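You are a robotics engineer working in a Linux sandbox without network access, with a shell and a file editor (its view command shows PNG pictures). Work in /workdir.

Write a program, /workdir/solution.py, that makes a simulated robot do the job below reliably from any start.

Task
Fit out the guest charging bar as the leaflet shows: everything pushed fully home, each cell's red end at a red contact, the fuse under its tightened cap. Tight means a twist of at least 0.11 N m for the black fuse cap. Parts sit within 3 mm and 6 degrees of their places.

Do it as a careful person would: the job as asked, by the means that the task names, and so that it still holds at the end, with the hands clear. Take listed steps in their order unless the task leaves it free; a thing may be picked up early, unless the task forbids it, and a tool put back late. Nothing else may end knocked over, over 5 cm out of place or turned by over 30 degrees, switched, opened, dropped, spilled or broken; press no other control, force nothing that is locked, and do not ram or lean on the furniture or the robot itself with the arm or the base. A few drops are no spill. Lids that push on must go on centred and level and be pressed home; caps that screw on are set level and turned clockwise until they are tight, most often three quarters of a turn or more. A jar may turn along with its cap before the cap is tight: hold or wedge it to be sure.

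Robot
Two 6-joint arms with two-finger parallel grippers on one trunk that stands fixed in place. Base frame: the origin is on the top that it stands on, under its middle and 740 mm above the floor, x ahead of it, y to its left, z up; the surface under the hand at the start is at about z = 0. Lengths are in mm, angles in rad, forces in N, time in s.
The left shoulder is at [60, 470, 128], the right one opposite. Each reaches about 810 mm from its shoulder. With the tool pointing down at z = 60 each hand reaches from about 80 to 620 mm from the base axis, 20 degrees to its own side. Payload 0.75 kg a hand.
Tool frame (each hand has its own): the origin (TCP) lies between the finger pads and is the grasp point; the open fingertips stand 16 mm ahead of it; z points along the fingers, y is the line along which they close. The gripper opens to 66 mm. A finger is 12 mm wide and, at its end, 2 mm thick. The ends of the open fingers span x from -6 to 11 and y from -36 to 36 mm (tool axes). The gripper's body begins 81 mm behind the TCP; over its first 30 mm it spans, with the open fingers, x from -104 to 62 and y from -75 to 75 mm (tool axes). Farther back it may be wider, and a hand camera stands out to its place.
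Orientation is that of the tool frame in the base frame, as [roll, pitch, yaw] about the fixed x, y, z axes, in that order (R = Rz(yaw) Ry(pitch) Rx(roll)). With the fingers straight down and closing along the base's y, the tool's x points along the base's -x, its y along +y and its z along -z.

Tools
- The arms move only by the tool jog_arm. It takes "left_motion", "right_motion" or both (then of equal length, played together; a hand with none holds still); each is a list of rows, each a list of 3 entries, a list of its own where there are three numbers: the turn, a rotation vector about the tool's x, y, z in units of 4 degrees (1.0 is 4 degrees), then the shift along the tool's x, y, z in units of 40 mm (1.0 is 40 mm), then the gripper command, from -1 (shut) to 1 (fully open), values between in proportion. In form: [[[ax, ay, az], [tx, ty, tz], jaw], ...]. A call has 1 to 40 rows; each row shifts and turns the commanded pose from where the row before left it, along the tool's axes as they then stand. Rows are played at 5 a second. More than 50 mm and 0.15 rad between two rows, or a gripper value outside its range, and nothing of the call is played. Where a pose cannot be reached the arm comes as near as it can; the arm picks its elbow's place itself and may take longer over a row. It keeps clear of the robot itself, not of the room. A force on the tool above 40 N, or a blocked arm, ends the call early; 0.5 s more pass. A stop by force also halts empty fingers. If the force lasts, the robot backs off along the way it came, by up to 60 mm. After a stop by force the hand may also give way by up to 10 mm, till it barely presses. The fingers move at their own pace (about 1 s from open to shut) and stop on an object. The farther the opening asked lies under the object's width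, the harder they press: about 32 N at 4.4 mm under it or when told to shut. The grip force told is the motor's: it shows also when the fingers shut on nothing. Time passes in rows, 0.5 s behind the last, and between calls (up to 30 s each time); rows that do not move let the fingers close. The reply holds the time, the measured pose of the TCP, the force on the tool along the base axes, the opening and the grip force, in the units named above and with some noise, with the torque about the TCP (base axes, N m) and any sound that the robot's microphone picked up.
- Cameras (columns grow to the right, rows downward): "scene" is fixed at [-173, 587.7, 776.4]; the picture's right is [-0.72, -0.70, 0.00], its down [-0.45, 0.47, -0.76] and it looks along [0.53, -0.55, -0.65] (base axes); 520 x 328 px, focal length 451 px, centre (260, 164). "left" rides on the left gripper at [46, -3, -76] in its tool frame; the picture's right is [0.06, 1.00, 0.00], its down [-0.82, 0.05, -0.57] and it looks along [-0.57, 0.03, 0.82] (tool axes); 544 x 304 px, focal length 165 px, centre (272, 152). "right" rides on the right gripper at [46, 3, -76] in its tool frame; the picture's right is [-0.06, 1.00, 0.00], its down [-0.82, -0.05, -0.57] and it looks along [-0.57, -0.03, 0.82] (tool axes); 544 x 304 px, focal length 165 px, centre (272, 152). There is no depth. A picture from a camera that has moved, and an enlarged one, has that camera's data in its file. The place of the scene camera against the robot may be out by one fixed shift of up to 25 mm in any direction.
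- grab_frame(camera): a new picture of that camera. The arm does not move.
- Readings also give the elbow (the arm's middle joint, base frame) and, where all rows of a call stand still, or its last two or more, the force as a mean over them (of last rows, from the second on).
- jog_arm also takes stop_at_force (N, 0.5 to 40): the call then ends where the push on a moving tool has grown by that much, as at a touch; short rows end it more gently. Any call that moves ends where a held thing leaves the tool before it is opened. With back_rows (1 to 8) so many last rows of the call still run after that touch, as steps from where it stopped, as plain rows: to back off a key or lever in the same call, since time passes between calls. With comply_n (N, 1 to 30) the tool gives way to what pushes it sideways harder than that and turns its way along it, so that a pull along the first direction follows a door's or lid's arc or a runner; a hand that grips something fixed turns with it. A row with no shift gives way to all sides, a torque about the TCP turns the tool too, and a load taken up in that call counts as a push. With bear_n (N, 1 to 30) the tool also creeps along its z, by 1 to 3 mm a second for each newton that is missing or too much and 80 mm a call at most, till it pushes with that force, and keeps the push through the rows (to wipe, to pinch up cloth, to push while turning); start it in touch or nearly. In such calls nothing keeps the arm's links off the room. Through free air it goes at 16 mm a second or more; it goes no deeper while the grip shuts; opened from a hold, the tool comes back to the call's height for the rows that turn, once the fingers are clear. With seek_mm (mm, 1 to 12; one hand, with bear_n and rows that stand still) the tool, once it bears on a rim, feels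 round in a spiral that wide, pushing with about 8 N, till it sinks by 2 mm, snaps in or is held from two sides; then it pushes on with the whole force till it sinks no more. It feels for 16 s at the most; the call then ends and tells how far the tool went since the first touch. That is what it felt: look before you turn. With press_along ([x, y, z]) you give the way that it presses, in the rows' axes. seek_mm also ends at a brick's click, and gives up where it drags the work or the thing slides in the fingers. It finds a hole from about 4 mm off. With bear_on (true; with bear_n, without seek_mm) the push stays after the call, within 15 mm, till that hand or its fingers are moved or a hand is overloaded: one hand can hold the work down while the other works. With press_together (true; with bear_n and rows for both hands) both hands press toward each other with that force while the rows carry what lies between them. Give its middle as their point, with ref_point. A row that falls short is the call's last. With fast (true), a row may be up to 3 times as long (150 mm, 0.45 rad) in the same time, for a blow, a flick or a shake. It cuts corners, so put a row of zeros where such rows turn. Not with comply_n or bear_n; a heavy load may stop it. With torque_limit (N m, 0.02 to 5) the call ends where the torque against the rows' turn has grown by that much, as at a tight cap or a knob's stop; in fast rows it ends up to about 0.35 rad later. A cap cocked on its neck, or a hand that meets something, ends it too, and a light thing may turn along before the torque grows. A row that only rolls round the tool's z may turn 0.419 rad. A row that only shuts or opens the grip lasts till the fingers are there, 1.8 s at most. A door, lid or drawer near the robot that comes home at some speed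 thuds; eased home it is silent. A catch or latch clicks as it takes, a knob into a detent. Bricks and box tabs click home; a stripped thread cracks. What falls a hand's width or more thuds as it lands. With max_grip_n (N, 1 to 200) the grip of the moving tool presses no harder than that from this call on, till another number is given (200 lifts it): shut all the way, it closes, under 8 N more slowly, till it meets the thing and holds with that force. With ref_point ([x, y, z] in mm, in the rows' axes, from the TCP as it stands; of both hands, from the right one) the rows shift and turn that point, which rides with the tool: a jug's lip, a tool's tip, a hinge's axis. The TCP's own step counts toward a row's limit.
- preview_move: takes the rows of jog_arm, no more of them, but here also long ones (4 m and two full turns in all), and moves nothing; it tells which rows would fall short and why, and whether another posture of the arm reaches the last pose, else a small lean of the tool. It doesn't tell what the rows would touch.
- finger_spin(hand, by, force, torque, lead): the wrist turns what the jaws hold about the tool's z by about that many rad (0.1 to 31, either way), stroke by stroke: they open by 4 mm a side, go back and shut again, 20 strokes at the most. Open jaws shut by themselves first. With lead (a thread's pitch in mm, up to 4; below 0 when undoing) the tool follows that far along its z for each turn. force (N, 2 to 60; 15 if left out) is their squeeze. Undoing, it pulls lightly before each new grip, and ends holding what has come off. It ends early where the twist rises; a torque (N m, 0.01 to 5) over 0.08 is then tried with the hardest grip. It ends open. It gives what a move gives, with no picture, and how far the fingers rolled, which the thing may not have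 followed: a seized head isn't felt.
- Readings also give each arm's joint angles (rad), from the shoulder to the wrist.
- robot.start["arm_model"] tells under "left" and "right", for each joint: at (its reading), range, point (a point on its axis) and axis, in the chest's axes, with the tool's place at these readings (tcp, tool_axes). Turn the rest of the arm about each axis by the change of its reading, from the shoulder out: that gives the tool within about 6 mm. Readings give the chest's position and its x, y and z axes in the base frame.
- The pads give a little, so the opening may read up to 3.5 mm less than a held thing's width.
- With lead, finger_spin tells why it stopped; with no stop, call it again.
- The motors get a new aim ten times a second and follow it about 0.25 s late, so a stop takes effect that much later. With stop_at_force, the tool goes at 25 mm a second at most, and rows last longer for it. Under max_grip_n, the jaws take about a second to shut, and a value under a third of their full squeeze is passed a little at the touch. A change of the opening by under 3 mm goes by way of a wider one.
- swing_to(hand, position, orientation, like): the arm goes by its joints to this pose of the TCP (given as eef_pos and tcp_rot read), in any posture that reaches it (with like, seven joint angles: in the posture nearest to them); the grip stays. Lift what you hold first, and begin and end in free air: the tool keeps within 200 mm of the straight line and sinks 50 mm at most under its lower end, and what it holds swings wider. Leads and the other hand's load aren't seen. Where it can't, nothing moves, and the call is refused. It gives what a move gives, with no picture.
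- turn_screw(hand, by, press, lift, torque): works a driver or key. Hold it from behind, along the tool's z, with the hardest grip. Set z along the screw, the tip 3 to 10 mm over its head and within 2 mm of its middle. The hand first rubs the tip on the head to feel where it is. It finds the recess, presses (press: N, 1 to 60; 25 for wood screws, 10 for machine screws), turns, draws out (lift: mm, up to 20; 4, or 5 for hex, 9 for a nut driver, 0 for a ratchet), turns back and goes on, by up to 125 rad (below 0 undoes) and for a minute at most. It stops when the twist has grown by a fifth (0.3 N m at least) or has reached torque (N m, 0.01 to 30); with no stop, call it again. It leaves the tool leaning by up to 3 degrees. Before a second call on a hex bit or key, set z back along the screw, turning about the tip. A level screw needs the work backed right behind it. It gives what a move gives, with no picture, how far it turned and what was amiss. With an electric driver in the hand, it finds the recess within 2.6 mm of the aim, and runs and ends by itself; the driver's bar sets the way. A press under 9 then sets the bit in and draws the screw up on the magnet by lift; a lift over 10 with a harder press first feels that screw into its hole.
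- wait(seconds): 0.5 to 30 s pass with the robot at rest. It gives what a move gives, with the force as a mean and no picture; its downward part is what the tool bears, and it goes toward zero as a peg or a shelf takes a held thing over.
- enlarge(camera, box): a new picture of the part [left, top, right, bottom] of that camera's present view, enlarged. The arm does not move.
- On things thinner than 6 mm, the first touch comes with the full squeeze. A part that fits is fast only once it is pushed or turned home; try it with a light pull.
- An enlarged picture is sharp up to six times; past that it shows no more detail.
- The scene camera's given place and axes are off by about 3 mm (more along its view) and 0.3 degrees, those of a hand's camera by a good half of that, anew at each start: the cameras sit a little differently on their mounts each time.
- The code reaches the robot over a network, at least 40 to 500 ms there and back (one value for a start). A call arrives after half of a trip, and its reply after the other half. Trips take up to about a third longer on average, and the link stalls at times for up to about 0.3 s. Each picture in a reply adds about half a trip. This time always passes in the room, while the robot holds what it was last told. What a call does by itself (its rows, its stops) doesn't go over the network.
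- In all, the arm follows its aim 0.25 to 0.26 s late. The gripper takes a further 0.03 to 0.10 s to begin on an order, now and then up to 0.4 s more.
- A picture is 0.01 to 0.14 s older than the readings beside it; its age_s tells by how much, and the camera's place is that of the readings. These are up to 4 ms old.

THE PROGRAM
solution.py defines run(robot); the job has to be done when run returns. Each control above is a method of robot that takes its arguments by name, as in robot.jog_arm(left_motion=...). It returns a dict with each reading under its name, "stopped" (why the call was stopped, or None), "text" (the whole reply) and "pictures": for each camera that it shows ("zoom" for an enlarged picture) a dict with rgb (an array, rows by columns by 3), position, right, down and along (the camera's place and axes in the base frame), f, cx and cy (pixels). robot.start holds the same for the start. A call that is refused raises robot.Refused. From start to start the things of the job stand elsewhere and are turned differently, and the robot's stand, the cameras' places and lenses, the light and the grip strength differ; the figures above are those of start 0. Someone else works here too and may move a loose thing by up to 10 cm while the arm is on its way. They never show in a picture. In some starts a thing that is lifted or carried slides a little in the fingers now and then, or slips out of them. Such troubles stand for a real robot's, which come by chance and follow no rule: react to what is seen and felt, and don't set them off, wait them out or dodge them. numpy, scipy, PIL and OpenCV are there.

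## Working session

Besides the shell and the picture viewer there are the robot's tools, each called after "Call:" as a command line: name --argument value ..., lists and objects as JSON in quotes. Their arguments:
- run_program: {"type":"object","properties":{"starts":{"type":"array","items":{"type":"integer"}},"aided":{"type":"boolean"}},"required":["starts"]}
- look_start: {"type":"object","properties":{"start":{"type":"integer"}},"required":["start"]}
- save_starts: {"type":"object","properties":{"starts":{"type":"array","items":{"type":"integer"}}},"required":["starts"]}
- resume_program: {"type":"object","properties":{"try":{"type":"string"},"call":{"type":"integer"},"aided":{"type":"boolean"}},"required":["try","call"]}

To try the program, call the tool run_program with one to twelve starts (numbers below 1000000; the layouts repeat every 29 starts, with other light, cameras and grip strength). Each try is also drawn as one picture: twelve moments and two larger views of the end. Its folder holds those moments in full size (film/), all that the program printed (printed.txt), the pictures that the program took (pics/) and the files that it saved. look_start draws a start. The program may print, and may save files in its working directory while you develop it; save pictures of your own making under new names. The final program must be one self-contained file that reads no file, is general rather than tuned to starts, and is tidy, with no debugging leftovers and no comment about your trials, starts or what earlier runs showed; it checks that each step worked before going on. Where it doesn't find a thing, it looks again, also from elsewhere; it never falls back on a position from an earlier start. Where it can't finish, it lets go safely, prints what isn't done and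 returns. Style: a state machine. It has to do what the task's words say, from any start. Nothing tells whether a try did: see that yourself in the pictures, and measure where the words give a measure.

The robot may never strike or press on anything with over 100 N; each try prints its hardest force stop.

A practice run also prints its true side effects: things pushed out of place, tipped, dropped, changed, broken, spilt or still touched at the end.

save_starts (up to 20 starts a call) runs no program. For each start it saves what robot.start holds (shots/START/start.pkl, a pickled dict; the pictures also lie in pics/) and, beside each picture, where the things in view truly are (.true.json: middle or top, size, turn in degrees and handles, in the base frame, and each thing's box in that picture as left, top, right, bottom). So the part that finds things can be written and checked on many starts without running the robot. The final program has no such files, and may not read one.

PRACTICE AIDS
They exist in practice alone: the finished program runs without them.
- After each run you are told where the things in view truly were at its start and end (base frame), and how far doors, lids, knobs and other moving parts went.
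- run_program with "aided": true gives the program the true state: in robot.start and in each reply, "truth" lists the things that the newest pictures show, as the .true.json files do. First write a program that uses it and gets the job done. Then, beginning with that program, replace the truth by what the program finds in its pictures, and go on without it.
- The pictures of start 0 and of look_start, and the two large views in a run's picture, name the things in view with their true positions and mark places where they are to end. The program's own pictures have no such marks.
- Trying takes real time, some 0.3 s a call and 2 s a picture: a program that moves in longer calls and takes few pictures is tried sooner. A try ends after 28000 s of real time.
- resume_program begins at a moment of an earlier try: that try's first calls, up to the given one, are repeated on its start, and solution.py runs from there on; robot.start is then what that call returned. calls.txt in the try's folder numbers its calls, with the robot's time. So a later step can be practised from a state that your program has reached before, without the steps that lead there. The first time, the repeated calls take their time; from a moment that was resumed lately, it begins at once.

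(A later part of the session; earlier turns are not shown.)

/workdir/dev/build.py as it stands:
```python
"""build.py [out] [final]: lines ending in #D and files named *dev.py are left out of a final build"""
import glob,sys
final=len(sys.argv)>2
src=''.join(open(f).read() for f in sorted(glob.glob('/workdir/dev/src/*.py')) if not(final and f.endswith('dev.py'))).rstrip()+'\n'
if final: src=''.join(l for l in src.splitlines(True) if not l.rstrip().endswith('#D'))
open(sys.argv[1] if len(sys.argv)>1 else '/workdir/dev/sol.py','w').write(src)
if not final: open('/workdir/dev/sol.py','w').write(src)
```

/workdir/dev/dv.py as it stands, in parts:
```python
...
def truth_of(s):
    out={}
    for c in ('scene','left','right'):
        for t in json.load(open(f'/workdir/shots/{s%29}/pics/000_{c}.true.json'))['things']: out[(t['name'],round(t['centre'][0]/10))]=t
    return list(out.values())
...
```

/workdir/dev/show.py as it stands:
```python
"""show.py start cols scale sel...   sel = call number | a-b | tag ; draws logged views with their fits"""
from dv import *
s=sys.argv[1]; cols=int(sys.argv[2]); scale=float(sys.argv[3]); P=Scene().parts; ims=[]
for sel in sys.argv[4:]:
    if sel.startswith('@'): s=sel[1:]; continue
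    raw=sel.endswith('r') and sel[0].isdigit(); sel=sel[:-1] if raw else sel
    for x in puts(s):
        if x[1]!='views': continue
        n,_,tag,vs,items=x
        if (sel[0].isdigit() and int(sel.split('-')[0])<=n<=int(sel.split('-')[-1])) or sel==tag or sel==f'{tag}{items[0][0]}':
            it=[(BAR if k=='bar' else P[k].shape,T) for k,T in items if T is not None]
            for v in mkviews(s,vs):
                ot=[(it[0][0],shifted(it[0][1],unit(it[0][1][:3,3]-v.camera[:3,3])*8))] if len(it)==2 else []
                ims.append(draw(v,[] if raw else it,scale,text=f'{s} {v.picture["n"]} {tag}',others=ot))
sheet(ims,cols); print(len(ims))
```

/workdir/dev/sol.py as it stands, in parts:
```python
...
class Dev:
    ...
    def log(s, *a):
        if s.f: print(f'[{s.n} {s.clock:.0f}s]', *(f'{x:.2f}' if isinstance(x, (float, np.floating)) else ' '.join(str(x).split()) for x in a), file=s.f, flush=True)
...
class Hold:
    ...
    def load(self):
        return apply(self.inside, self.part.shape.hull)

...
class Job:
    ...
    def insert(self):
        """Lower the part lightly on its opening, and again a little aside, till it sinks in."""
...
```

```bash
cd /workdir/dev; cat rec.py; cat src/30_vision.py src/32_search.py src/20_shape.py
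```

```text
"""dev wrapper: records every robot call"""
import pickle,time,numpy as np
class Rec:
    def __init__(s,robot):
        s.r=robot; s.start=robot.start; s.Refused=robot.Refused; s.f=open('log.txt','w'); s.p=open('rec.pkl','wb'); s.n=0; s.t0=time.time(); s.clock=0
        pickle.dump(('start',{},robot.start),s.p)
    def log(s,*a): print(f'[{s.n} {s.clock:.0f}s]',*a,file=s.f,flush=True)
    def put(s,*a): pickle.dump(('put',s.n,a),s.p); s.p.flush()
    def __getattr__(s,name):
        fn=getattr(s.r,name)
        def w(**k):
            r=fn(**k); s.n+=1; s.clock=r.get('clock',s.clock)
            if r.get('truth'): s.truth=r['truth']
            pickle.dump((name,k,{a:b for a,b in r.items() if a!='pictures'}),s.p); s.p.flush(); return r
        return w
def load(path):
    out=[]
    with open(path+'/rec.pkl','rb') as f:
        while True:
            try: out.append(pickle.load(f))
            except EOFError: return out

# ---------------------------------------------------------------- seeing

HUES = {"red": (358, 12), "green": (128, 24), "yellow": (47, 9), "teal": (180, 16),
        "blue": (218, 17), "purple": (262, 22), "wood": (25, 12)}


def likeness(colour, rgb):
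    """How well white-balanced pixels, 1 being a socket's white, go with a named colour: 0 to 1."""
    if colour == "any":
        return np.ones(rgb.shape[:-1], np.float32)
    hue, saturation, value = np.moveaxis(cv2.cvtColor(np.maximum(rgb, 1e-3), cv2.COLOR_RGB2HSV), -1, 0)
    saturation = saturation * value / (value + 0.03)
    if colour in HUES:
        middle, width = HUES[colour]
        off = np.abs((hue - middle + 180) % 360 - 180)
        least = 0.22 if colour == "wood" else 0.3
        return ramp(off, width * 1.4, width * 0.8) * ramp(saturation, least, least + 0.15)
    if colour == "black":
        return ramp(value, 0.48, 0.32) * ramp(saturation, 0.5, 0.35)
    return ramp(value, 0.13, 0.25) * ramp(saturation, 0.38, 0.25)


def in_sight(eye, points, things):
    """Which points no thing hides from the eye."""
    seen, rays = np.ones(len(points), bool), unit(points - eye)
    for shape, frame in things:
        near = seen & (norm(np.cross(apply(frame, shape.centre) - eye, rays)) < shape.radius + 2)
        if near.any():
            back = inv(frame)
            seen[near] = ~shape.hides(apply(back, eye), apply(back, points[near] - 3 * rays[near]), swell=0.7)
    return seen


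class View:
    """A picture with the pose of its camera, whose x, y, z are right, down and along."""

    def __init__(self, picture, camera, white, covers=()):
        self.picture, self.rgb, self.f = picture, picture["rgb"], float(picture["f"])
        self.centre = np.array([picture["cx"], picture["cy"]], float) - 0.5
        self.size = np.array(self.rgb.shape[1::-1])
        self.camera, self.white, self.covers = camera, np.float32(white), list(covers)
        self.blurred = {}

    def image(self, level=0):
        if level not in self.blurred:
            self.blurred[level] = cv2.GaussianBlur(self.rgb / self.white, (0, 0), 0.6 * 2 ** level)
        return self.blurred[level]

    def project(self, points):
        local = apply(inv(self.camera), points)
        depth = np.maximum(local[..., 2], 1.0)
        return self.f * local[..., :2] / depth[..., None] + self.centre, depth

    def rays(self, pixels):
        flat = (np.asarray(pixels, float) - self.centre) / self.f
        return flat @ self.camera[:3, :2].T + self.camera[:3, 2]

    def on_level(self, pixels, z):
        rays = self.rays(pixels)
        return self.camera[:3, 3] + rays * ((z - self.camera[2, 3]) / np.minimum(rays[..., 2:], -1e-3))

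    def shows(self, points, others=(), border=3):
        """Which points are in the picture, hidden neither by the fingers nor by the other things."""
        pixels, depth = self.project(points)
        seen = np.all((pixels > border) & (pixels < self.size - 1 - border), axis=1) & (depth > 20)
        things = [(shape, self.camera @ frame) for shape, frame in self.covers] + list(others)
        seen[seen] = in_sight(self.camera[:3, 3], points[seen], things)
        return seen

    def mask(self, things):
        """The pixels that these things cover."""
        covered = np.zeros(self.size[::-1], np.uint8)
        for shape, frame in things:
            for solid in shape.solids:
                pixels, depth = self.project(apply(frame, solid.points))
                if depth.min() > 1:
                    cv2.fillConvexPoly(covered, cv2.convexHull(np.rint(pixels).astype(np.int32)), 1)
        return covered

    def sample(self, pixels, level=0):
        pixels = pixels.astype(np.float32)
        return cv2.remap(self.image(level), pixels[..., 0], pixels[..., 1], cv2.INTER_LINEAR,
                         borderMode=cv2.BORDER_REPLICATE)


def contrast(change, level):
    """The size of a colour change against the local brightness; hue counts more than shade."""
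    shade = change.mean(-1)
    return np.sqrt(shade ** 2 + 1.5 * ((change - shade[..., None]) ** 2).sum(-1)) / (level + 0.12)


class Scan:
    """How much each place across a shape's expected edges looks like such an edge in one view."""
    HALF = 12

    def __init__(self, view, shape, frame, reach, others=()):
        eye = apply(inv(frame), view.camera[:3, 3])
        pixel = norm(np.clip(eye, shape.low, shape.high) - eye) / view.f
        self.spacing = max(3.5 * pixel, 0.35 * reach, min(shape.radius / 45, 1.6))
        line = shape.outline(eye, self.spacing)
        line = line.only(view.shows(apply(frame, line.points), others))
        self.line, self.count = line, len(line.points)
        if not self.count:
            return
        points = apply(frame, line.points)
        self.pixels, depth = view.project(points)
        along = unit(view.project(points + 0.1 * line.tangents @ frame[:3, :3].T)[0] - self.pixels)
        self.normals = np.column_stack([-along[:, 1], along[:, 0]])
        self.pixel = float(np.median(depth)) / view.f
        level = int(np.clip(np.ceil(np.log2(reach / self.pixel / (self.HALF - 2))), 0, 3))
        self.step = 2 ** level
        self.reach = max(reach / self.pixel, 2.0)
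        slant = (self.normals * (self.pixels - view.centre)).sum(1) / view.f
        pull = np.column_stack([self.normals, -slant]) @ view.camera[:3, :3].T * (view.f / depth)[:, None]
        self.jacobian = np.hstack([pull, np.cross(points - frame[:3, 3], pull)])
        self.weights = shape.weights[line.owners]
        self.find_peaks(view, level, along, shape.kinds[line.owners], shape.colours[line.owners])

    def find_peaks(self, view, level, along, kinds, colours):
        offsets = np.arange(-self.HALF - 3, self.HALF + 4) * self.step
        across = self.pixels[:, None] + offsets[:, None] * self.normals[:, None]
        before, middle, after = (view.sample(across + k * 1.3 * self.step * along[:, None], level) for k in (-1, 0, 1))
        profile = (before + middle + after) / 3
        shade = profile.mean(-1)
        light = shade[:, self.HALF - 2:self.HALF + 9].mean(1, keepdims=True)
        change = profile[:, 3:-1] - profile[:, 1:-3]
        strength = contrast(change, light)
        strength[kinds == DARK_INSIDE] *= change[kinds == DARK_INSIDE].mean(-1) > 0
        strength[kinds == LIGHT_INSIDE] *= change[kinds == LIGHT_INSIDE].mean(-1) < 0
        pale = profile[..., 1:].mean(-1)
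        ridge = (pale[:, 2:-2] - (pale[:, :-4] + pale[:, 4:]) / 2) / (light + 0.12)
        strength[kinds == DARK_LINE] = 2 * np.maximum(-ridge[kinds == DARK_LINE], 0)
        strength[kinds == LIGHT_LINE] = np.maximum(ridge[kinds == LIGHT_LINE], 0)
        left, here, right = strength[:, :-2], strength[:, 1:-1], strength[:, 2:]
        askew = contrast((after - before)[:, 3:-3], light) / 1.3
        self.merit = here ** 2 / (here ** 2 + 0.06 ** 2 + 4 * askew ** 2) * ((here >= left) & (here > right))
        self.merit *= 0.6 + 0.4 * here / (cv2.dilate(here, np.ones((1, 9), np.uint8)) + 1e-6)
        for colour in np.unique(colours[colours > 0]):
            rows = colours == colour
            inside = likeness(COLOURS[colour], profile[rows])
            self.merit[rows] *= 0.15 + 0.85 * np.maximum(inside[:, :-6], inside[:, 1:-5])
        bend = np.minimum(left - 2 * here + right, -1e-6)
        self.places = offsets[3:-3] + self.step * np.clip((left - right) / (2 * bend), -0.5, 0.5)

    def match(self, expected, spread):
        """For each sample the offset of the best edge near the expected one, and its merit."""
        merit = self.merit * np.exp(-0.5 * ((self.places - expected[:, None]) / spread) ** 2)
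        best = merit.argmax(1)
        rows = np.arange(self.count)
        return self.places[rows, best], merit[rows, best]


@dataclass
class Fit:
    frame: np.ndarray
    support: float = 0.0
    length: float = 0.0
    information: np.ndarray = field(default_factory=lambda: np.zeros((6, 6)))
    belief: float = 1.0

    @property
    def evidence(self):
        return (self.support * self.belief - 0.15) * self.length ** 0.5


def stiffness(shift, angle, axes=np.eye(3), lever=(0, 0, 0)):
    """The information of a pose known to these spreads along and about the given axes, at the end of a lever."""
    spreads = np.r_[np.broadcast_to(shift, 3), np.broadcast_to(angle, 3)]
    both = np.kron(np.eye(2), axes)
    both[3:, :3] = np.cross(lever, axes.T).T
    return both @ np.diag(1 / spreads ** 2) @ both.T


def fit_shape(views, shape, frame, reaches, prior=None, others=(), slack=0.0):
    """Move a shape until its edges lie on the pictures' edges, searching as far as each reach in turn.

    The prior is (pose, information). All views but the last may be off by about the slack."""
    anchor, hold = prior if prior is not None else (frame, stiffness(100.0, 3.0))
    size = 6 + 3 * (len(views) - 1)
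    result, slips, tether = Fit(frame), np.zeros((len(views), 3)), 1 / max(slack, 1e-3) ** 2
    for reach in reaches:
        scans = [(k, Scan(view, shape, shifted(frame, slips[k]), reach, others)) for k, view in enumerate(views)]
        scans = [(k, scan) for k, scan in scans if scan.count > 5]
        if not scans:
            return Fit(frame)
        step = np.zeros(size)
        for share in (0.6, 0.45, 0.3, 0.3):
            seen, pull = np.zeros((size, size)), np.zeros(size)
            found = length = 0.0
            for k, scan in scans:
                rows = np.zeros((scan.count, size))
                rows[:, :6] = scan.jacobian
                if k < len(views) - 1:
                    rows[:, 6 + 3 * k:9 + 3 * k] = scan.jacobian[:, :3]
                spread = max(scan.reach * share, 0.9)
                offset, merit = scan.match(rows @ step, spread)
                weights = merit * scan.weights / (1.5 * spread) ** 2
                seen += rows.T @ (rows * weights[:, None])
                pull += rows.T @ (offset * weights)
                found += (merit * scan.weights).sum() * scan.spacing
                length += scan.weights.sum() * scan.spacing
            system = seen + np.diag(np.r_[np.zeros(6), np.full(size - 6, tether)])
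            system[:6, :6] += hold + stiffness(3 * reach, 3 * reach / shape.radius)
            pull += np.r_[hold @ gap(anchor, frame), -tether * slips[:-1].ravel()]
            step = np.linalg.solve(system, pull)
        frame = nudged(frame, step)
        slips[:-1] += step[6:].reshape(-1, 3)
        result = Fit(frame, found / length, length, seen[:6, :6])
    return result


def narrowing(widest, views, frame):
    """Reaches from the widest down to what the sharpest view resolves."""
    finest = max(1.7 * min(norm(frame[:3, 3] - view.camera[:3, 3]) / view.f for view in views), 0.3)
    return np.geomspace(max(widest, finest), finest, max(int(np.log(widest / finest) / 0.55), 0) + 2)


def best_fit(views, shape, guesses, spread, prior=None, others=(), slack=0.0, tries=6):
    """The best of several fits: from each guess, and from poses scattered about them and the best so far."""
    scatter = np.random.default_rng(0).normal(size=(tries, 6)) * spread * np.repeat([0.4, 0.4 / shape.radius], 3)
    wide, narrow = (narrowing(reach, views, guesses[0]) for reach in (spread, 0.4 * spread))

    def worth(fit):
        if prior is None:
            return fit.evidence
        off = gap(fit.frame, prior[0])
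        return fit.evidence - 0.002 * fit.length ** 0.5 * (off @ prior[1] @ off)

    fits = [fit_shape(views, shape, guess, reaches, prior, others, slack) for guess in guesses for reaches in (wide, narrow)]
    for k, step in enumerate(scatter):
        start = guesses[0] if k % 3 == 2 else max(fits, key=worth).frame
        fits.append(fit_shape(views, shape, nudged(start, step), narrow, prior, others, slack))
    return max(fits, key=worth)



class Templates:
    """A shape's outlines from all around, for finding it in any attitude."""
    SAMPLES, ROLLS, WAYS = 64, 30, 16

    def __init__(self, shape, folds):
        self.shape = shape
        if folds == 0:
            sides = np.array([[0, np.sin(a), np.cos(a)] for a in np.linspace(0.05, np.pi - 0.05, 17)])
        else:
            sides = sphere_points(220)
            sides = sides[sides[:, 1] >= 0] if folds == 2 else sides
        rolls = np.array([turn(EZ * 2 * np.pi * k / self.ROLLS) for k in range(self.ROLLS)])
        lines = [shape.outline(shape.centre + 220 * side, 0.5) for side in sides]
        self.lengths = np.array([shape.weights[line.owners].sum() / 2 for line in lines])
        lines = [line.only(np.linspace(0, len(line.points) - 1, self.SAMPLES).astype(int)) for line in lines]
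        self.points = np.float32([line.points - shape.centre for line in lines])
        self.tangents = np.float32([line.tangents for line in lines])
        self.owners = np.array([line.owners for line in lines])
        facing = np.array([axes_from(-side, EX).T for side in sides])
        self.turns = np.float32(rolls[None] @ facing[:, None]).reshape(-1, 3, 3)
        self.sides = np.repeat(np.arange(len(sides)), self.ROLLS)

    def responses(self, view, places, scale):
        """For each colour of the shape and each way that an edge may face, a map of how it fits."""
        level = int(np.clip(round(np.log2(scale * view.f / norm(places[0, 0] - view.camera[:3, 3]))), 0, 3))
        patch = view.sample(view.project(places)[0], level)
        coarse = places[1::3, 1::3]
        seen = view.shows(coarse.reshape(-1, 3)).reshape(coarse.shape[:2]).astype(np.uint8)
        seen = cv2.erode(cv2.resize(seen, patch.shape[:2], interpolation=cv2.INTER_NEAREST), np.ones((5, 5))) > 0
        light = cv2.blur(patch.mean(-1), (5, 5))
        dx, dy = (cv2.Sobel(patch, -1, a, 1 - a) / 4 for a in (1, 0))
        colours = np.unique(self.shape.colours)
        likes = [cv2.blur(likeness(COLOURS[c], patch), (3, 3)) for c in colours]
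        maps = np.zeros((len(colours), self.WAYS) + seen.shape, np.uint8)
        for way in range(self.WAYS):
            c, s = np.float32([np.cos(2 * np.pi * way / self.WAYS), np.sin(2 * np.pi * way / self.WAYS)])
            across, along = contrast(c * dx + s * dy, light) ** 2, contrast(c * dy - s * dx, light) ** 2
            edge = across / (across + 0.09 ** 2 + 4 * along)
            for k, like in enumerate(likes):
                out = (round(2 * float(s)), round(2 * float(c)))
                value = edge * (0.15 + 0.85 * np.roll(like, out, (0, 1)))
                if COLOURS[colours[k]] in HUES:
                    value *= 1 - 0.5 * np.roll(like, (-out[0], -out[1]), (0, 1))
                value = cv2.dilate(np.where(seen, value, 0.25).astype(np.float32), np.ones((3, 3)))
                maps[k, way] = 127 * (cv2.blur(value, (3, 3)) + cv2.dilate(value, np.ones((3, 3))))
        return maps, np.searchsorted(colours, self.shape.colours)

    def search(self, view, middle, radius, count, allowed=None):
        """The poses, with their centre within about radius of middle, that match the view best."""
        shape, eye = self.shape, view.camera[:3, 3]
        distance, axes = norm(middle - eye), axes_from(middle - eye, view.camera[:3, 1])
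        scale = shape.radius / 32
        steps = int(np.ceil(radius / scale / 2))
        half = 2 * steps + 42
        grid = np.arange(-half, half + 1) * scale
        maps, colour_of = self.responses(view, middle + grid[:, None] * axes[:, 0] + grid[:, None, None] * axes[:, 1], scale)
        windows = np.lib.stride_tricks.sliding_window_view(maps, (4 * steps + 1,) * 2, (2, 3))[..., ::2, ::2]
        tried = np.arange(len(self.turns)) if allowed is None else np.flatnonzero(allowed(axes @ self.turns))
        scores, places = np.zeros(len(tried)), np.zeros(len(tried), int)
        batch = max(1, 60000 // (2 * steps + 1) ** 2)
        for first in range(0, len(tried), batch):
            some = slice(first, first + batch)
            turns, sides = self.turns[tried[some]].transpose(0, 2, 1), self.sides[tried[some]]
            points, tangents, owners = self.points[sides] @ turns, self.tangents[sides] @ turns, self.owners[sides]
            cells = np.clip(np.rint(points[..., :2] / (1 + points[..., 2:] / distance) / scale).astype(int) + 42, 0, 84)
            ways = np.rint(np.arctan2(tangents[..., 0], -tangents[..., 1]) * self.WAYS / (2 * np.pi)).astype(int)
            values = windows[colour_of[owners], ways % self.WAYS, cells[..., 1], cells[..., 0]]
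            weights = np.float32(shape.weights[owners])[:, None]
            means = (weights @ values.reshape(len(sides), self.SAMPLES, -1).astype(np.float32))[:, 0] / weights.sum(2)
            scores[some], places[some] = (means.max(1) / 254 - 0.25) * self.lengths[sides] ** 0.5, means.argmax(1)
        found = []
        for k in np.argsort(-scores)[:12 * count]:
            attitude = axes @ self.turns[tried[k]]
            if all(np.trace(attitude.T @ other[:3, :3]) < 1 + 2 * np.cos(22 * DEG) for other in found):
                row, column = np.array(divmod(places[k], 2 * steps + 1)) - steps
                centre = middle + 2 * scale * (column * axes[:, 0] + row * axes[:, 1])
                attitude = axes_from(attitude[:, 2], attitude[:, 1])
                found.append(pose(centre - attitude @ shape.centre, attitude))
        return found[:count]


# ---------------------------------------------------------------- shapes

STEP, DARK_INSIDE, LIGHT_INSIDE, DARK_LINE, LIGHT_LINE = range(5)
COLOURS = ("any", "white", "grey", "black", "red", "green", "yellow", "teal", "blue", "purple", "wood")
BOUNDING_WAYS = unit([w for w in itertools.product((-2.4, -1, 0, 1, 2.4), repeat=3)
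                      if max(np.abs(w)) > 1 and (0 in w or min(np.abs(w)) > 1)])


@dataclass
class Solid:
    """A convex piece of a thing."""
    points: np.ndarray
    colour: str = "any"
    weight: float = 1.0
    kind: int = STEP

    def planes(self):
        if len(self.points) <= 20:
            return np.unique(ConvexHull(self.points).equations.round(6), axis=0)
        return np.column_stack([BOUNDING_WAYS, -(self.points @ BOUNDING_WAYS.T).max(0)])


@dataclass
class Mark:
    """A closed line on a thing, anticlockwise from outside, seen where all its faces are."""
    points: np.ndarray
    faces: tuple
    kind: int = STEP
    weight: float = 1.0


@dataclass
class Outline:
    """Samples of the edges that a camera sees of a shape."""
    points: np.ndarray
    tangents: np.ndarray
    owners: np.ndarray

    def only(self, keep):
        return Outline(self.points[keep], self.tangents[keep], self.owners[keep])


class Shape:
    def __init__(self, solids, marks=()):
        self.solids, self.marks = list(solids), list(marks)
        pieces = self.solids + self.marks
        self.kinds = np.array([piece.kind for piece in pieces])
        self.weights = np.array([piece.weight for piece in pieces])
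        self.colours = np.array([COLOURS.index(s.colour) for s in self.solids] + [0] * len(self.marks))
        self.points = np.vstack([solid.points for solid in self.solids])
        self.low, self.high = self.points.min(0), self.points.max(0)
        self.centre = (self.low + self.high) / 2
        self.radius = norm(self.points - self.centre).max()
        planes = [solid.planes() for solid in self.solids]
        self.firsts = np.cumsum([0] + [len(p) for p in planes[:-1]])
        self.planes = np.vstack(planes).astype(np.float32)

    def hull(self):
        """A few points that span the shape."""
        return np.unique(np.vstack([solid.points[(solid.points @ sphere_points(20).T).argmax(0)] for solid in self.solids]), axis=0)

    def distance(self, points):
        """About how far each point lies outside the shape; negative inside."""
        sides = np.asarray(points, np.float32) @ self.planes[:, :3].T + self.planes[:, 3]
        return np.maximum.reduceat(sides, self.firsts, axis=1).min(1)

    def hides(self, eye, points, owners=None, swell=-0.15):
        """Which points the shape hides from the eye; a point's own solid does not count."""
        if not len(points):
            return np.zeros(0, bool)
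        start = (self.planes[:, :3] @ eye + self.planes[:, 3] - swell).astype(np.float32)
        slope = (points - eye).astype(np.float32) @ self.planes[:, :3].T
        slope[slope == 0] = 1e-9
        cut = -start / slope
        enter = np.maximum.reduceat(np.where(slope < 0, cut, np.float32(0)), self.firsts, axis=1)
        leave = np.minimum.reduceat(np.where(slope > 0, cut, np.float32(1)), self.firsts, axis=1)
        through = np.maximum(enter, 0) < np.minimum(leave, 1)
        if owners is not None:
            own = np.flatnonzero(owners < len(self.solids))
            through[own, owners[own]] = False
        return through.any(1)

    def segments(self, eye):
        """The silhouettes of the solids and the marks that face the eye, as (from, to, owner)."""
        for k, solid in enumerate(self.solids):
            if solid.weight > 0:
                rays = solid.points - eye
                ahead = unit(rays.mean(0))
                seen = rays @ axes_from(ahead, EX if abs(ahead[0]) < 0.8 else EY)
                flat = (seen[:, :2] / np.maximum(seen[:, 2:], 1)).astype(np.float32)
                ring = solid.points[cv2.convexHull(flat, clockwise=True, returnPoints=False)[:, 0]]
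                yield ring, np.roll(ring, -1, 0), np.full(len(ring), k)
        for k, mark in enumerate(self.marks, len(self.solids)):
            rays = unit(eye - mark.points)
            seen = np.all([(rays * face).sum(1) > 0.2 for face in mark.faces], axis=0)
            yield mark.points[seen], np.roll(mark.points, -1, 0)[seen], np.full(seen.sum(), k)

    def outline(self, eye, spacing):
        starts, ends, owners = (np.concatenate(column) for column in zip(*self.segments(eye)))
        spans = ends - starts
        lengths = norm(np.cross(spans, unit(starts - eye))) + 1e-9
        total = np.cumsum(lengths)
        along = np.arange(spacing / 2, lengths.sum() - 1e-6, spacing)
        k = np.searchsorted(total, along)
        points = ends[k] - spans[k] * ((total[k] - along) / lengths[k])[:, None]
        return Outline(points, unit(spans[k]), owners[k]).only(~self.hides(eye, points, owners[k]))


def box(xs, ys, zs, rounding=0.0):
    """Corner points of a box; a number in place of a range is a size about zero."""
    ranges = np.array([(-r / 2, r / 2) if np.isscalar(r) else sorted(r) for r in (xs, ys, zs)], float)
    signs = np.array(list(itertools.product((-1, 1), repeat=3)))
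    corners = ranges.mean(1) + signs * ((ranges[:, 1] - ranges[:, 0]) / 2 - rounding)
    if not rounding:
        return corners
    octant = unit([w for w in itertools.product(range(5), repeat=3) if sum(w) == 4])
    return (corners[:, None] + rounding * signs[:, None] * octant).reshape(-1, 3)


def circle(radius, z, x=0.0, y=0.0, count=40):
    around = np.arange(count) * 2 * np.pi / count
    return np.column_stack([x + radius * np.cos(around), y + radius * np.sin(around), np.full(count, z)])


def lathe(profile, x=0.0, y=0.0, count=40):
    return np.vstack([circle(radius, z, x, y, count) for radius, z in profile])


def rectangle(length, width, z, x=0.0, y=0.0):
    return np.array([[x + a * length / 2, y + b * width / 2, z] for a, b in ((-1, -1), (1, -1), (1, 1), (-1, 1))])


def rim(radius, z, up=1, weight=1.0, axes=np.eye(3)):
    """The near half of a cylinder's edge."""
    return Mark(circle(radius, z) @ axes.T, (axes @ EZ * up, circle(1, 0) @ axes.T), STEP, weight)
```

```bash
cd /workdir; sed -n 275,420p runs/020_start8/log.txt | grep -v "miss\|near\|== APP\|== GRIP\|== CARRY\|== PLAN" | cut -c1-190
```

```text
[278 498s] HEARD snap
[278 498s] press 16 [-0.23 0.37 -1.24] [ 0.4 -0.1 0.2] [4.4, 8.5, 17.6]
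[279 499s] press 24 [ 0.43 0.27 -2.07] [ 0.7 -0.2 0.3] [6.1, 14.2, 22.2]
[280 500s] eased [ 0.72 0.08 -1.97] [-0.1, -0.3, -3.8]
[280 500s] == RELEASE red travel adaptor cpu 69
[282 504s] == CHECK red travel adaptor cpu 69
[283 504s] base [0.67 1.05 0.46] total [ 0.7 1.1 0.5 0.1 0.2 -0. ] 0.81 784.80
[283 504s] check red travel adaptor [ 0.4 -0.4 -2.5 -0.1 1.6 -0. ] 0.76 214.99 0.96 of 4.50
[283 504s] == CHOOSE red travel adaptor cpu 69
[283 504s] == LOCATE black USB charger cpu 69
[288 516s] located [300.2 221.3 11.7 -90. -0. 177.6] [0.83 0.83 0.83] 1.00 moved [ 1.3 39.3 0.5 0. -0. 179.1]
[288 516s] leg left w 38 tilt 90.00 tool [ 299.1 196.6 21.7 -180. -0. 87.6] goal [128.6 140. 13. -90. 0. 90. ] False
[298 533s] == SET_DOWN black USB charger cpu 72
[300 536s] in hand [ 1.2 0.1 -0.9 -0.4 -0. -0.1] 0.62 186.57
[304 544s] == LOCATE black USB charger cpu 73
[308 548s] located [ 87.5 141. 10. -90. 0. -90.8] [0.77 0.77 0.77] 1.00 moved [-41.7 1.7 -4. -0.5 0.1 179.5]
[308 548s] leg left w 38 tilt 90.00 tool [112.3 140.7 20. 180. 0. 179.2] goal [128.6 140. 13. -90. 0. 90. ] False
[309 553s] SETBACK there is no clear way
[309 553s] == RECOVER black USB charger cpu 76
[309 553s] == LOCATE black USB charger cpu 76
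[313 557s] located [ 87.2 140.6 10.5 90. 0. 89.4] [0.75 0.75 0.75] 1.00 moved [-0.3 -0.4 0.5 -0. 0. 0.2]
[313 557s] leg left w 38 tilt 90.00 tool [ 112. 140.3 20.5 -180. 0. 179.4] goal [128.6 140. 13. 90. 0. -90. ] False
[322 575s] == SET_DOWN black USB charger cpu 79
[324 581s] in hand [-0. 0.1 -0.2 -0.3 -0.9 0. ] 0.65 186.95
[328 589s] == LOCATE black USB charger cpu 80
[332 593s] located [126.2 139.8 10.8 90. 0. -90.1] [0.77 0.77 0.77] 1.00 moved [-2.4 0.3 -1.6 0.3 -0.1 -0.2]
[332 593s] leg left w 38 tilt 90.00 tool [ 101.4 139.9 20.8 -180. -0. -0.1] goal [128.6 140. 13. 90. 0. -90. ] False
[341 608s] == SET_DOWN black USB charger cpu 83
[343 609s] in hand [ 2.5 0.1 0.1 -0.4 -1.1 -0.2] 0.65 185.58
[347 617s] == LOCATE black USB charger cpu 84
[351 621s] located [127.1 140.7 10.7 -90.1 -0. 89.7] [0.78 0.78 0.78] 1.00 moved [-2. -0.6 -1.4 -0.4 0.1 -0.4]
[351 621s] leg left w 38 tilt 90.00 tool [ 102.3 140.8 20.7 -180. -0.1 -0.3] goal [128.6 140. 13. -90. 0. 90. ] False
[362 639s] == SET_DOWN black USB charger cpu 87
[364 640s] in hand [ 2.1 0. -0.8 -0.1 -1.1 -0.2] 0.65 186.70
[368 648s] == LOCATE black USB charger cpu 87
[372 652s] located [126.4 139.7 10.8 90. 0. -90.4] [0.77 0.77 0.77] 1.00 moved [-2.4 -0.2 -2.8 0.4 0. -0.6]
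[372 652s] leg left w 38 tilt 90.00 tool [ 101.6 139.9 20.8 -180. -0. -0.4] goal [128.6 140. 13. 90. 0. -90. ] False
[383 670s] == SET_DOWN black USB charger cpu 90
[385 671s] in hand [ 2. 0.1 -0.2 -0.4 -0.7 -0.1] 0.65 186.71
[389 679s] == LOCATE black USB charger cpu 91
[393 683s] located [126.9 139.7 10.7 -90.1 -0. 90.2] [0.78 0.78 0.78] 1.00 moved [-2. -0.1 -1.2 -0.2 0.1 -0. ]
[393 683s] leg left w 38 tilt 90.00 tool [ 102.1 139.6 20.7 -180. -0.1 0.2] goal [128.6 140. 13. -90. 0. 90. ] False
[402 698s] == SET_DOWN black USB charger cpu 94
[404 699s] in hand [ 2.3 0.1 -0. -0.8 -1.1 -0. ] 0.65 186.68
[408 707s] == LOCATE black USB charger cpu 94
[412 711s] located [126.6 139.2 11.1 -90.1 -0. 89.5] [0.78 0.78 0.78] 1.00 moved [-2.3 -0.2 -0.9 0.2 -0.1 -0.3]
[412 711s] leg left w 38 tilt 90.00 tool [ 101.8 139.4 21. -180. -0.1 -0.5] goal [128.6 140. 13. -90. 0. 90. ] False
[424 730s] == SET_DOWN black USB charger cpu 98
[426 731s] in hand [ 2.4 0. -0. -0.3 -1. -0.2] 0.65 185.84
[430 739s] == LOCATE black USB charger cpu 98
[434 743s] located [126.4 139.5 10.8 90. 0. -90. ] [0.78 0.78 0.78] 1.00 moved [-2.1 -0.5 -2. -0.1 0.3 -0.3]
[434 743s] leg left w 38 tilt 90.00 tool [ 101.7 139.5 20.8 -180. -0. -0. ] goal [128.6 140. 13. 90. 0. -90. ] False
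[446 762s] == SET_DOWN black USB charger cpu 101
[448 763s] in hand [ 2.3 -0.1 -0.1 -0.4 -0.8 -0.5] 0.64 186.87
[452 770s] == LOCATE black USB charger cpu 102
[456 774s] located [126.5 139. 10.9 90. 0. -90.5] [0.78 0.79 0.79] 1.00 moved [-2.2 -0.1 -1.3 0.4 -0.1 -0.6]
[456 774s] leg left w 38 tilt 90.00 tool [ 101.7 139.2 20.9 -180. -0. -0.5] goal [128.6 140. 13. 90. 0. -90. ] False
[466 791s] == SET_DOWN black USB charger cpu 105
[468 792s] in hand [ 2.3 -0. -0.1 -0.5 -1. -0.3] 0.66 186.52
[472 800s] == LOCATE black USB charger cpu 105
[476 804s] located [126.4 138.8 10.7 90. 0. -90.2] [0.78 0.78 0.78] 1.00 moved [-2.2 -0.5 -1.7 0.1 -0.1 -0.4]
[476 804s] leg left w 38 tilt 90.00 tool [ 101.6 138.9 20.7 -180. -0. -0.2] goal [128.6 140. 13. 90. 0. -90. ] False
```

```bash
cd /workdir; for d in runs/020_*; do echo $d $(stat -c %y $d/log.txt | cut -c12-19) $(stat -c %w $d/log.txt | cut -c12-19) $(tail -1 $d/log.txt | cut -c1-60); done; cat tab.py; python3 -c "
import json
t=json.load(open('/workdir/shots/2/pics/000_scene.true.json'))['things']
for x in t[:30]: print({k:v for k,v in x.items() if k not in('box',)})
" | cut -c1-200 | head -24
```

```text
runs/020_start0 16:51:52 16:42:44 [170 395s] == FINISH green blanking plug cpu 51
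runs/020_start1 17:00:14 16:43:08 [450 816s] == FINISH yellow night light cpu 92
runs/020_start10 16:59:15 16:42:22 [446 815s] == FINISH yellow night light cpu 96
runs/020_start12 17:01:54 16:43:06 [462 986s] == FINISH white USB charger cpu 105
runs/020_start13 17:01:32 16:42:22 [359 871s] == FINISH green blanking plug cpu 265
runs/020_start2 16:50:00 16:43:08 [128 259s] == FINISH fuse cap cpu 65
runs/020_start3 16:59:25 16:42:43 [444 807s] == FINISH yellow night light cpu 88
runs/020_start4 16:57:37 16:42:42 [344 708s] == FINISH black USB charger cpu 93
runs/020_start6 16:58:45 16:42:22 [481 837s] == FINISH yellow night light cpu 89
runs/020_start7 17:01:38 16:43:08 [528 896s] == FINISH yellow night light cpu 118
runs/020_start8 00:29:23 16:42:43 [16548 24554s] == GRIP black USB charger cpu 3033
runs/020_start9 17:01:54 16:42:22 [485 962s] == FINISH black USB charger cpu 90
import json,pickle,collections
T=collections.defaultdict(dict)
for s in range(29):
  for c in ('scene','left','right'):
    th=json.load(open(f'shots/{s}/pics/000_{c}.true.json'))['things']
    n=collections.Counter()
    for t in th:
        T[t['name']+str(n[t['name']])][s]=t; n[t['name']]+=1
for k,v in T.items():
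    if any(w in k for w in ('orange','power','disc','thumb','circuit','yellow fuse')): continue
    print('==',k,next(iter(v.values()))['size'], set(kk for t in v.values() for kk in t))
    print('; '.join(f"{s}:{int(t['centre'][0])},{int(t['centre'][1])},{int(t['centre'][2])} y{int(t['yaw'])}"+(f" T{t['tilt']}" if t['tilt'] else '') for s,t in v.items()))
{'name': 'ceramic fuse', 'centre': [378.0, -245.0, 20.0], 'size': [6.0, 6.0, 32.0], 'yaw': 90.0, 'tilt': 0, 'foot_top_z': [4.0, 36.0]}
{'name': 'white usb charger', 'centre': [348.0, 150.0, 35.0], 'size': [38.0, 26.0, 59.0], 'yaw': 90.0, 'tilt': 0, 'foot_top_z': [5.0, 64.0]}
{'name': 'black usb charger', 'centre': [403.0, 236.0, 13.0], 'size': [38.0, 26.0, 59.0], 'yaw': -15.0, 'tilt': 90, 'foot_top_z': [0.0, 26.0]}
{'name': 'red travel adaptor', 'centre': [302.0, 14.0, 28.0], 'size': [38.0, 36.0, 47.0], 'yaw': -123.0, 'tilt': 2, 'foot_top_z': [4.0, 53.0]}
{'name': 'silver battery charger', 'centre': [333.0, -309.0, 23.0], 'size': [62.0, 50.0, 57.0], 'yaw': -87.0, 'tilt': 39, 'foot_top_z': [-15.0, 61.0]}
{'name': 'green blanking plug', 'centre': [451.0, -334.0, 19.0], 'size': [36.0, 36.0, 38.0], 'yaw': -118.0, 'tilt': 0, 'foot_top_z': [0.0, 38.0]}
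{'name': 'yellow night light', 'centre': [465.0, 192.0, 30.0], 'size': [28.0, 28.0, 59.0], 'yaw': -53.0, 'tilt': 0, 'foot_top_z': [0.0, 59.0]}
{'name': 'teal mini fan', 'centre': [416.0, 35.0, 55.0], 'size': [42.0, 12.0, 79.0], 'yaw': 90.0, 'tilt': 0, 'foot_top_z': [15.0, 94.0]}
{'name': 'blue flat-pin charger', 'centre': [297.0, 83.0, 25.0], 'size': [28.0, 28.0, 46.0], 'yaw': -90.0, 'tilt': 27, 'foot_top_z': [-2.0, 52.0]}
{'name': 'purple cell', 'centre': [395.0, -226.0, 33.0], 'size': [50.0, 14.0, 15.0], 'yaw': -76.0, 'tilt': 81, 'foot_top_z': [23.0, 44.0]}
{'name': 'purple cell', 'centre': [460.0, -185.0, 7.0], 'size': [50.0, 14.0, 15.0], 'yaw': 89.0, 'tilt': 178, 'foot_top_z': [0.0, 15.0]}
{'name': 'black fuse cap', 'centre': [387.0, -333.0, 13.0], 'size': [24.0, 24.0, 26.0], 'yaw': 165.0, 'tilt': 0, 'foot_top_z': [0.0, 26.0]}
{'name': 'plug block', 'centre': [378.0, -40.0, 18.0], 'size': [450.0, 136.0, 35.0], 'yaw': -90.0, 'tilt': 0, 'foot_top_z': [0.0, 35.0]}
{'name': 'charging bar leaflet', 'centre': [566.0, -57.0, 133.0], 'size': [420.0, 193.0, 265.0], 'yaw': -91.0, 'tilt': 0, 'foot_top_z': [0.0, 265.0]}
{'name': 'thumb screw', 'centre': [312.0, 313.0, 19.0], 'size': [20.0, 20.0, 24.0], 'yaw': 90.0, 'tilt': 0, 'foot_top_z': [7.0, 31.0]}
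{'name': 'thumb screw', 'centre': [268.0, 313.0, 19.0], 'size': [20.0, 20.0, 24.0], 'yaw': 90.0, 'tilt': 0, 'foot_top_z': [7.0, 31.0]}
```

```bash
cd /workdir/dev; python3 - <<'E'
import pickle,glob,os
d='/workdir/runs/020_start8'
out=[];n=0
with open(d+'/rec.pkl','rb') as f:
    while n<=420:
        x=pickle.load(f); out.append(x); n+= x[0] not in('put','start')
with open(d+'/rec.pkl','wb') as f:
    for x in out: pickle.dump(x,f)
k=sum(x[0]=='enlarge' for x in out)
fs=sorted(glob.glob(d+'/pics/*_zoom.png'),key=lambda f:int(os.path.basename(f).split('_')[0]))
print(k,len(fs))
for f in fs[k:]:
    os.remove(f)
    if os.path.exists(f[:-4]+'.json'): os.remove(f[:-4]+'.json')
L=open(d+'/log.txt').readlines()[:400]; open(d+'/log.txt','w').writelines(L)
E
python3 build.py; python3 show.py 8 2 1.3 288 308
```

```text
114 4140
4
```

View /tmp/m.jpg

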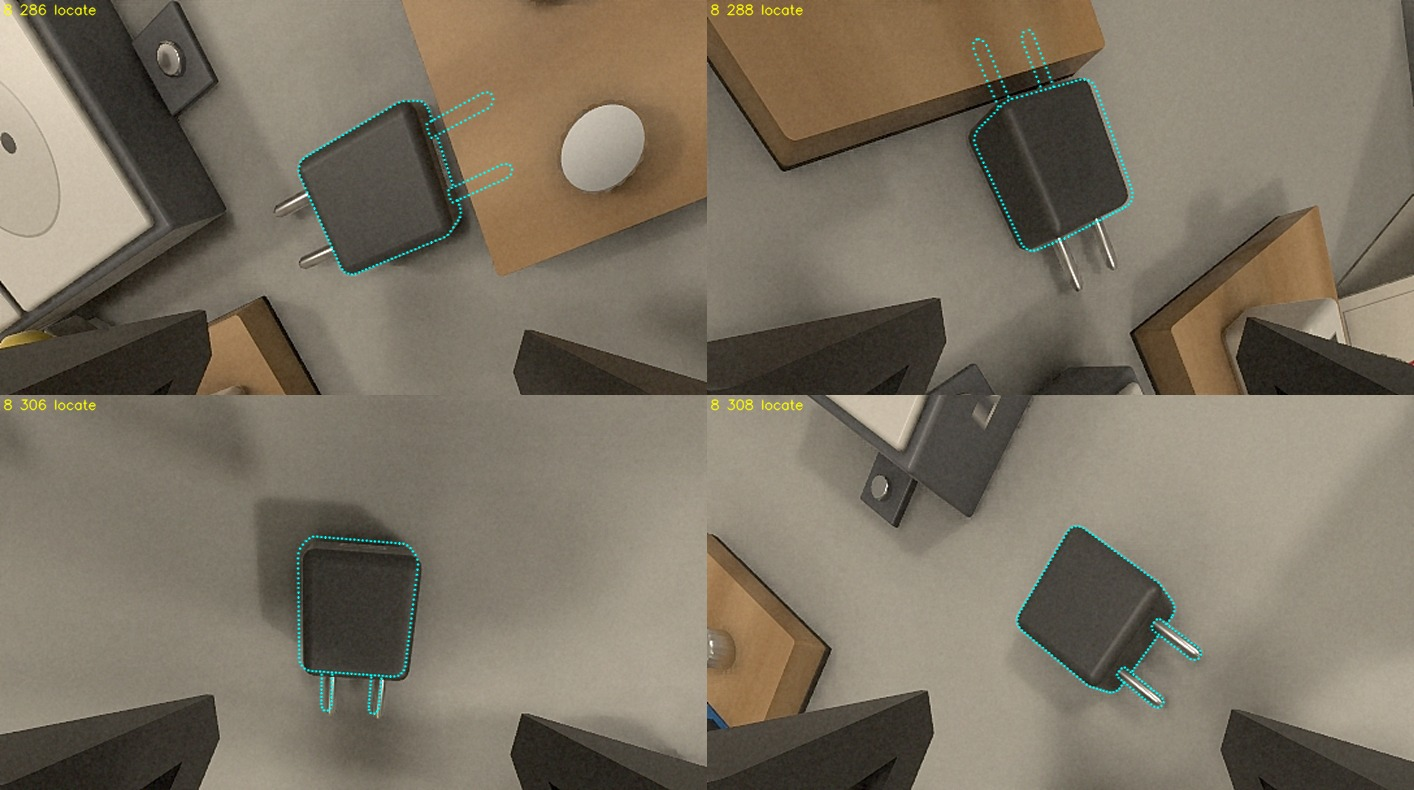

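```bash
cd /workdir; for s in 4 12; do echo "--- $s"; grep -h "found" runs/020_start$s/log.txt | grep -i "black U\|white" | cut -c1-150; grep -h -A1 "LOCATE \(black\|white\)" runs/020_start$s/log.txt | grep located | head -4| cut -c1-170; python3 - <<E
import sys; sys.path.insert(0,'dev')
from dv import *
for t in truth_of($s):
    if 'usb' in t['name']: print(t['name'],t['centre'],t['yaw'],t['tilt'])
E
done
```

```text
--- 4
[42 75s] found black USB charger [ 265.1 -287.4 23.1 88.8 -64.1 -178.8] 0.49 1.00
[42 75s] found white USB charger [329.1 236.5 11.1 90. -0. -16.4] 0.74 1.00
[308 644s] located [ 262.2 -247.2 23.5 -149.6 -84.1 -121.1] [0.58 0.57 0.52] 1.00 moved [ -2.9 40.2 0.3 -170.2 2.9 -43.8]
[312 652s] located [ 263. -249.5 24.3 76.9 88. -12.7] [0.63 0.6 0.7 ] 1.00 moved [ 0.9 -2.3 0.8 -5.5 1. 1.1]
[316 658s] located [ 262.4 -248.8 25.6 88.7 90. -1.2] [0.57 0.45 0.57] 1.00 moved [-0.7 0.7 1.3 0.4 1.9 -0.4]
[320 665s] located [ 262.5 -248.8 25.3 91.5 90. 1.5] [0.55 0.7 0.45] 1.00 moved [ 0.1 0. -0.2 0. -0. -0.1]
white usb charger [332.0, 225.0, 13.0] -17.0 90
black usb charger [348.0, 75.0, 35.0] 90.0 0
--- 12
[42 78s] found black USB charger [ 204.5 223. 12.3 90. 0. -161.9] 0.80 1.00
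[42 78s] found white USB charger [247.1 506.9 15.7 -52. 10. 172.3] 0.47 1.00
[282 630s] located [204.6 224. 12.2 -90. 0. 18.1] [0.76 0.77 0.76] 1.00 moved [ 0.2 0.9 -0.2 0. 0. 0.1]
[301 668s] located [132.4 133.9 12.4 -90.1 -0. 60.3] [0.78 0.79 0.79] 1.00 moved [ 0.7 -0.5 -0.8 -0.3 0.2 0.1]
[329 721s] located [ 248.7 484.3 12.5 48.3 -13.3 -177.9] [0.23 0.33 0.28] 1.00 moved [ 1.6 -22.5 -3.2 -100. 22. 10. ]
[343 746s] located [240.2 480.2 13.6 68.6 1.8 178.3] [0.39 0.4 0.21] 1.00 moved [ -7.1 -3.6 4.9 -21.7 -4.8 -0.2]
white usb charger [386.0, 235.0, 13.0] -95.0 90
black usb charger [198.0, 229.0, 13.0] -162.0 90
```

```bash
cd /workdir/dev; python3 show.py 12 3 1 42 329 @4 308; cat t_find.py
```

```text
16
from dv import *
for s in map(int,sys.argv[1:]):
    D,V=survey_of(s); V=[v for v in V if v.tag=='survey']; sc=Scene(); sc.bar=D['bar']; t=time.time(); TR=truth_of(s)
    sc.block=find_block(V,sc); sc.leaflets=find_leaflets(V,sc); line=f'{s}: {time.time()-t:.0f}s leaf {[int((inv(sc.bar)@l)[1,3]) for l in sc.leaflets]}'; t=time.time(); ims=[]
    for k in (6,9,10,11,2,4,5,3,7,1,8,0):
        p=sc.parts[k]; f=find_part(p,V,sc); c=apply(f.frame,p.shape.centre)
        if f.support*f.belief>.3: p.frame=f.frame
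        tr=[x for x in TR if x['name']==TN.get(p.name,p.name.lower())]
        line+=f' |{p.name[:4]} {f.support*f.belief:.2f}'
        if tr:
            x=min(tr,key=lambda x:norm(c-x['centre'])); e=norm(c-x['centre']); dt=0 if 'cell' in p.name else lean_of(f.frame)/DEG-x['tilt']
            line+=f' {e:.0f}'+(f' BAD(t{dt:.0f})' if e>10 or abs(dt)>10 else '')
        vs=[v for v in V if v.shows(c[None])[0]]
        if vs: ims.append(draw(min(vs,key=lambda v:norm(v.project(c)[0]-v.size/2)),[(p.shape,f.frame)],1.5,text=f'{s} {p.name[:4]}',crop=130,others=[(BLOCK,sc.block)]))
    print(line,f'{time.time()-t:.0f}s',flush=True); sheet(ims,12,f'/tmp/f{s}.png')
    pickle.dump((sc.bar,sc.block,sc.leaflets,[p.frame for p in sc.parts]),open(f'/tmp/scene{s}.pkl','wb'))
```

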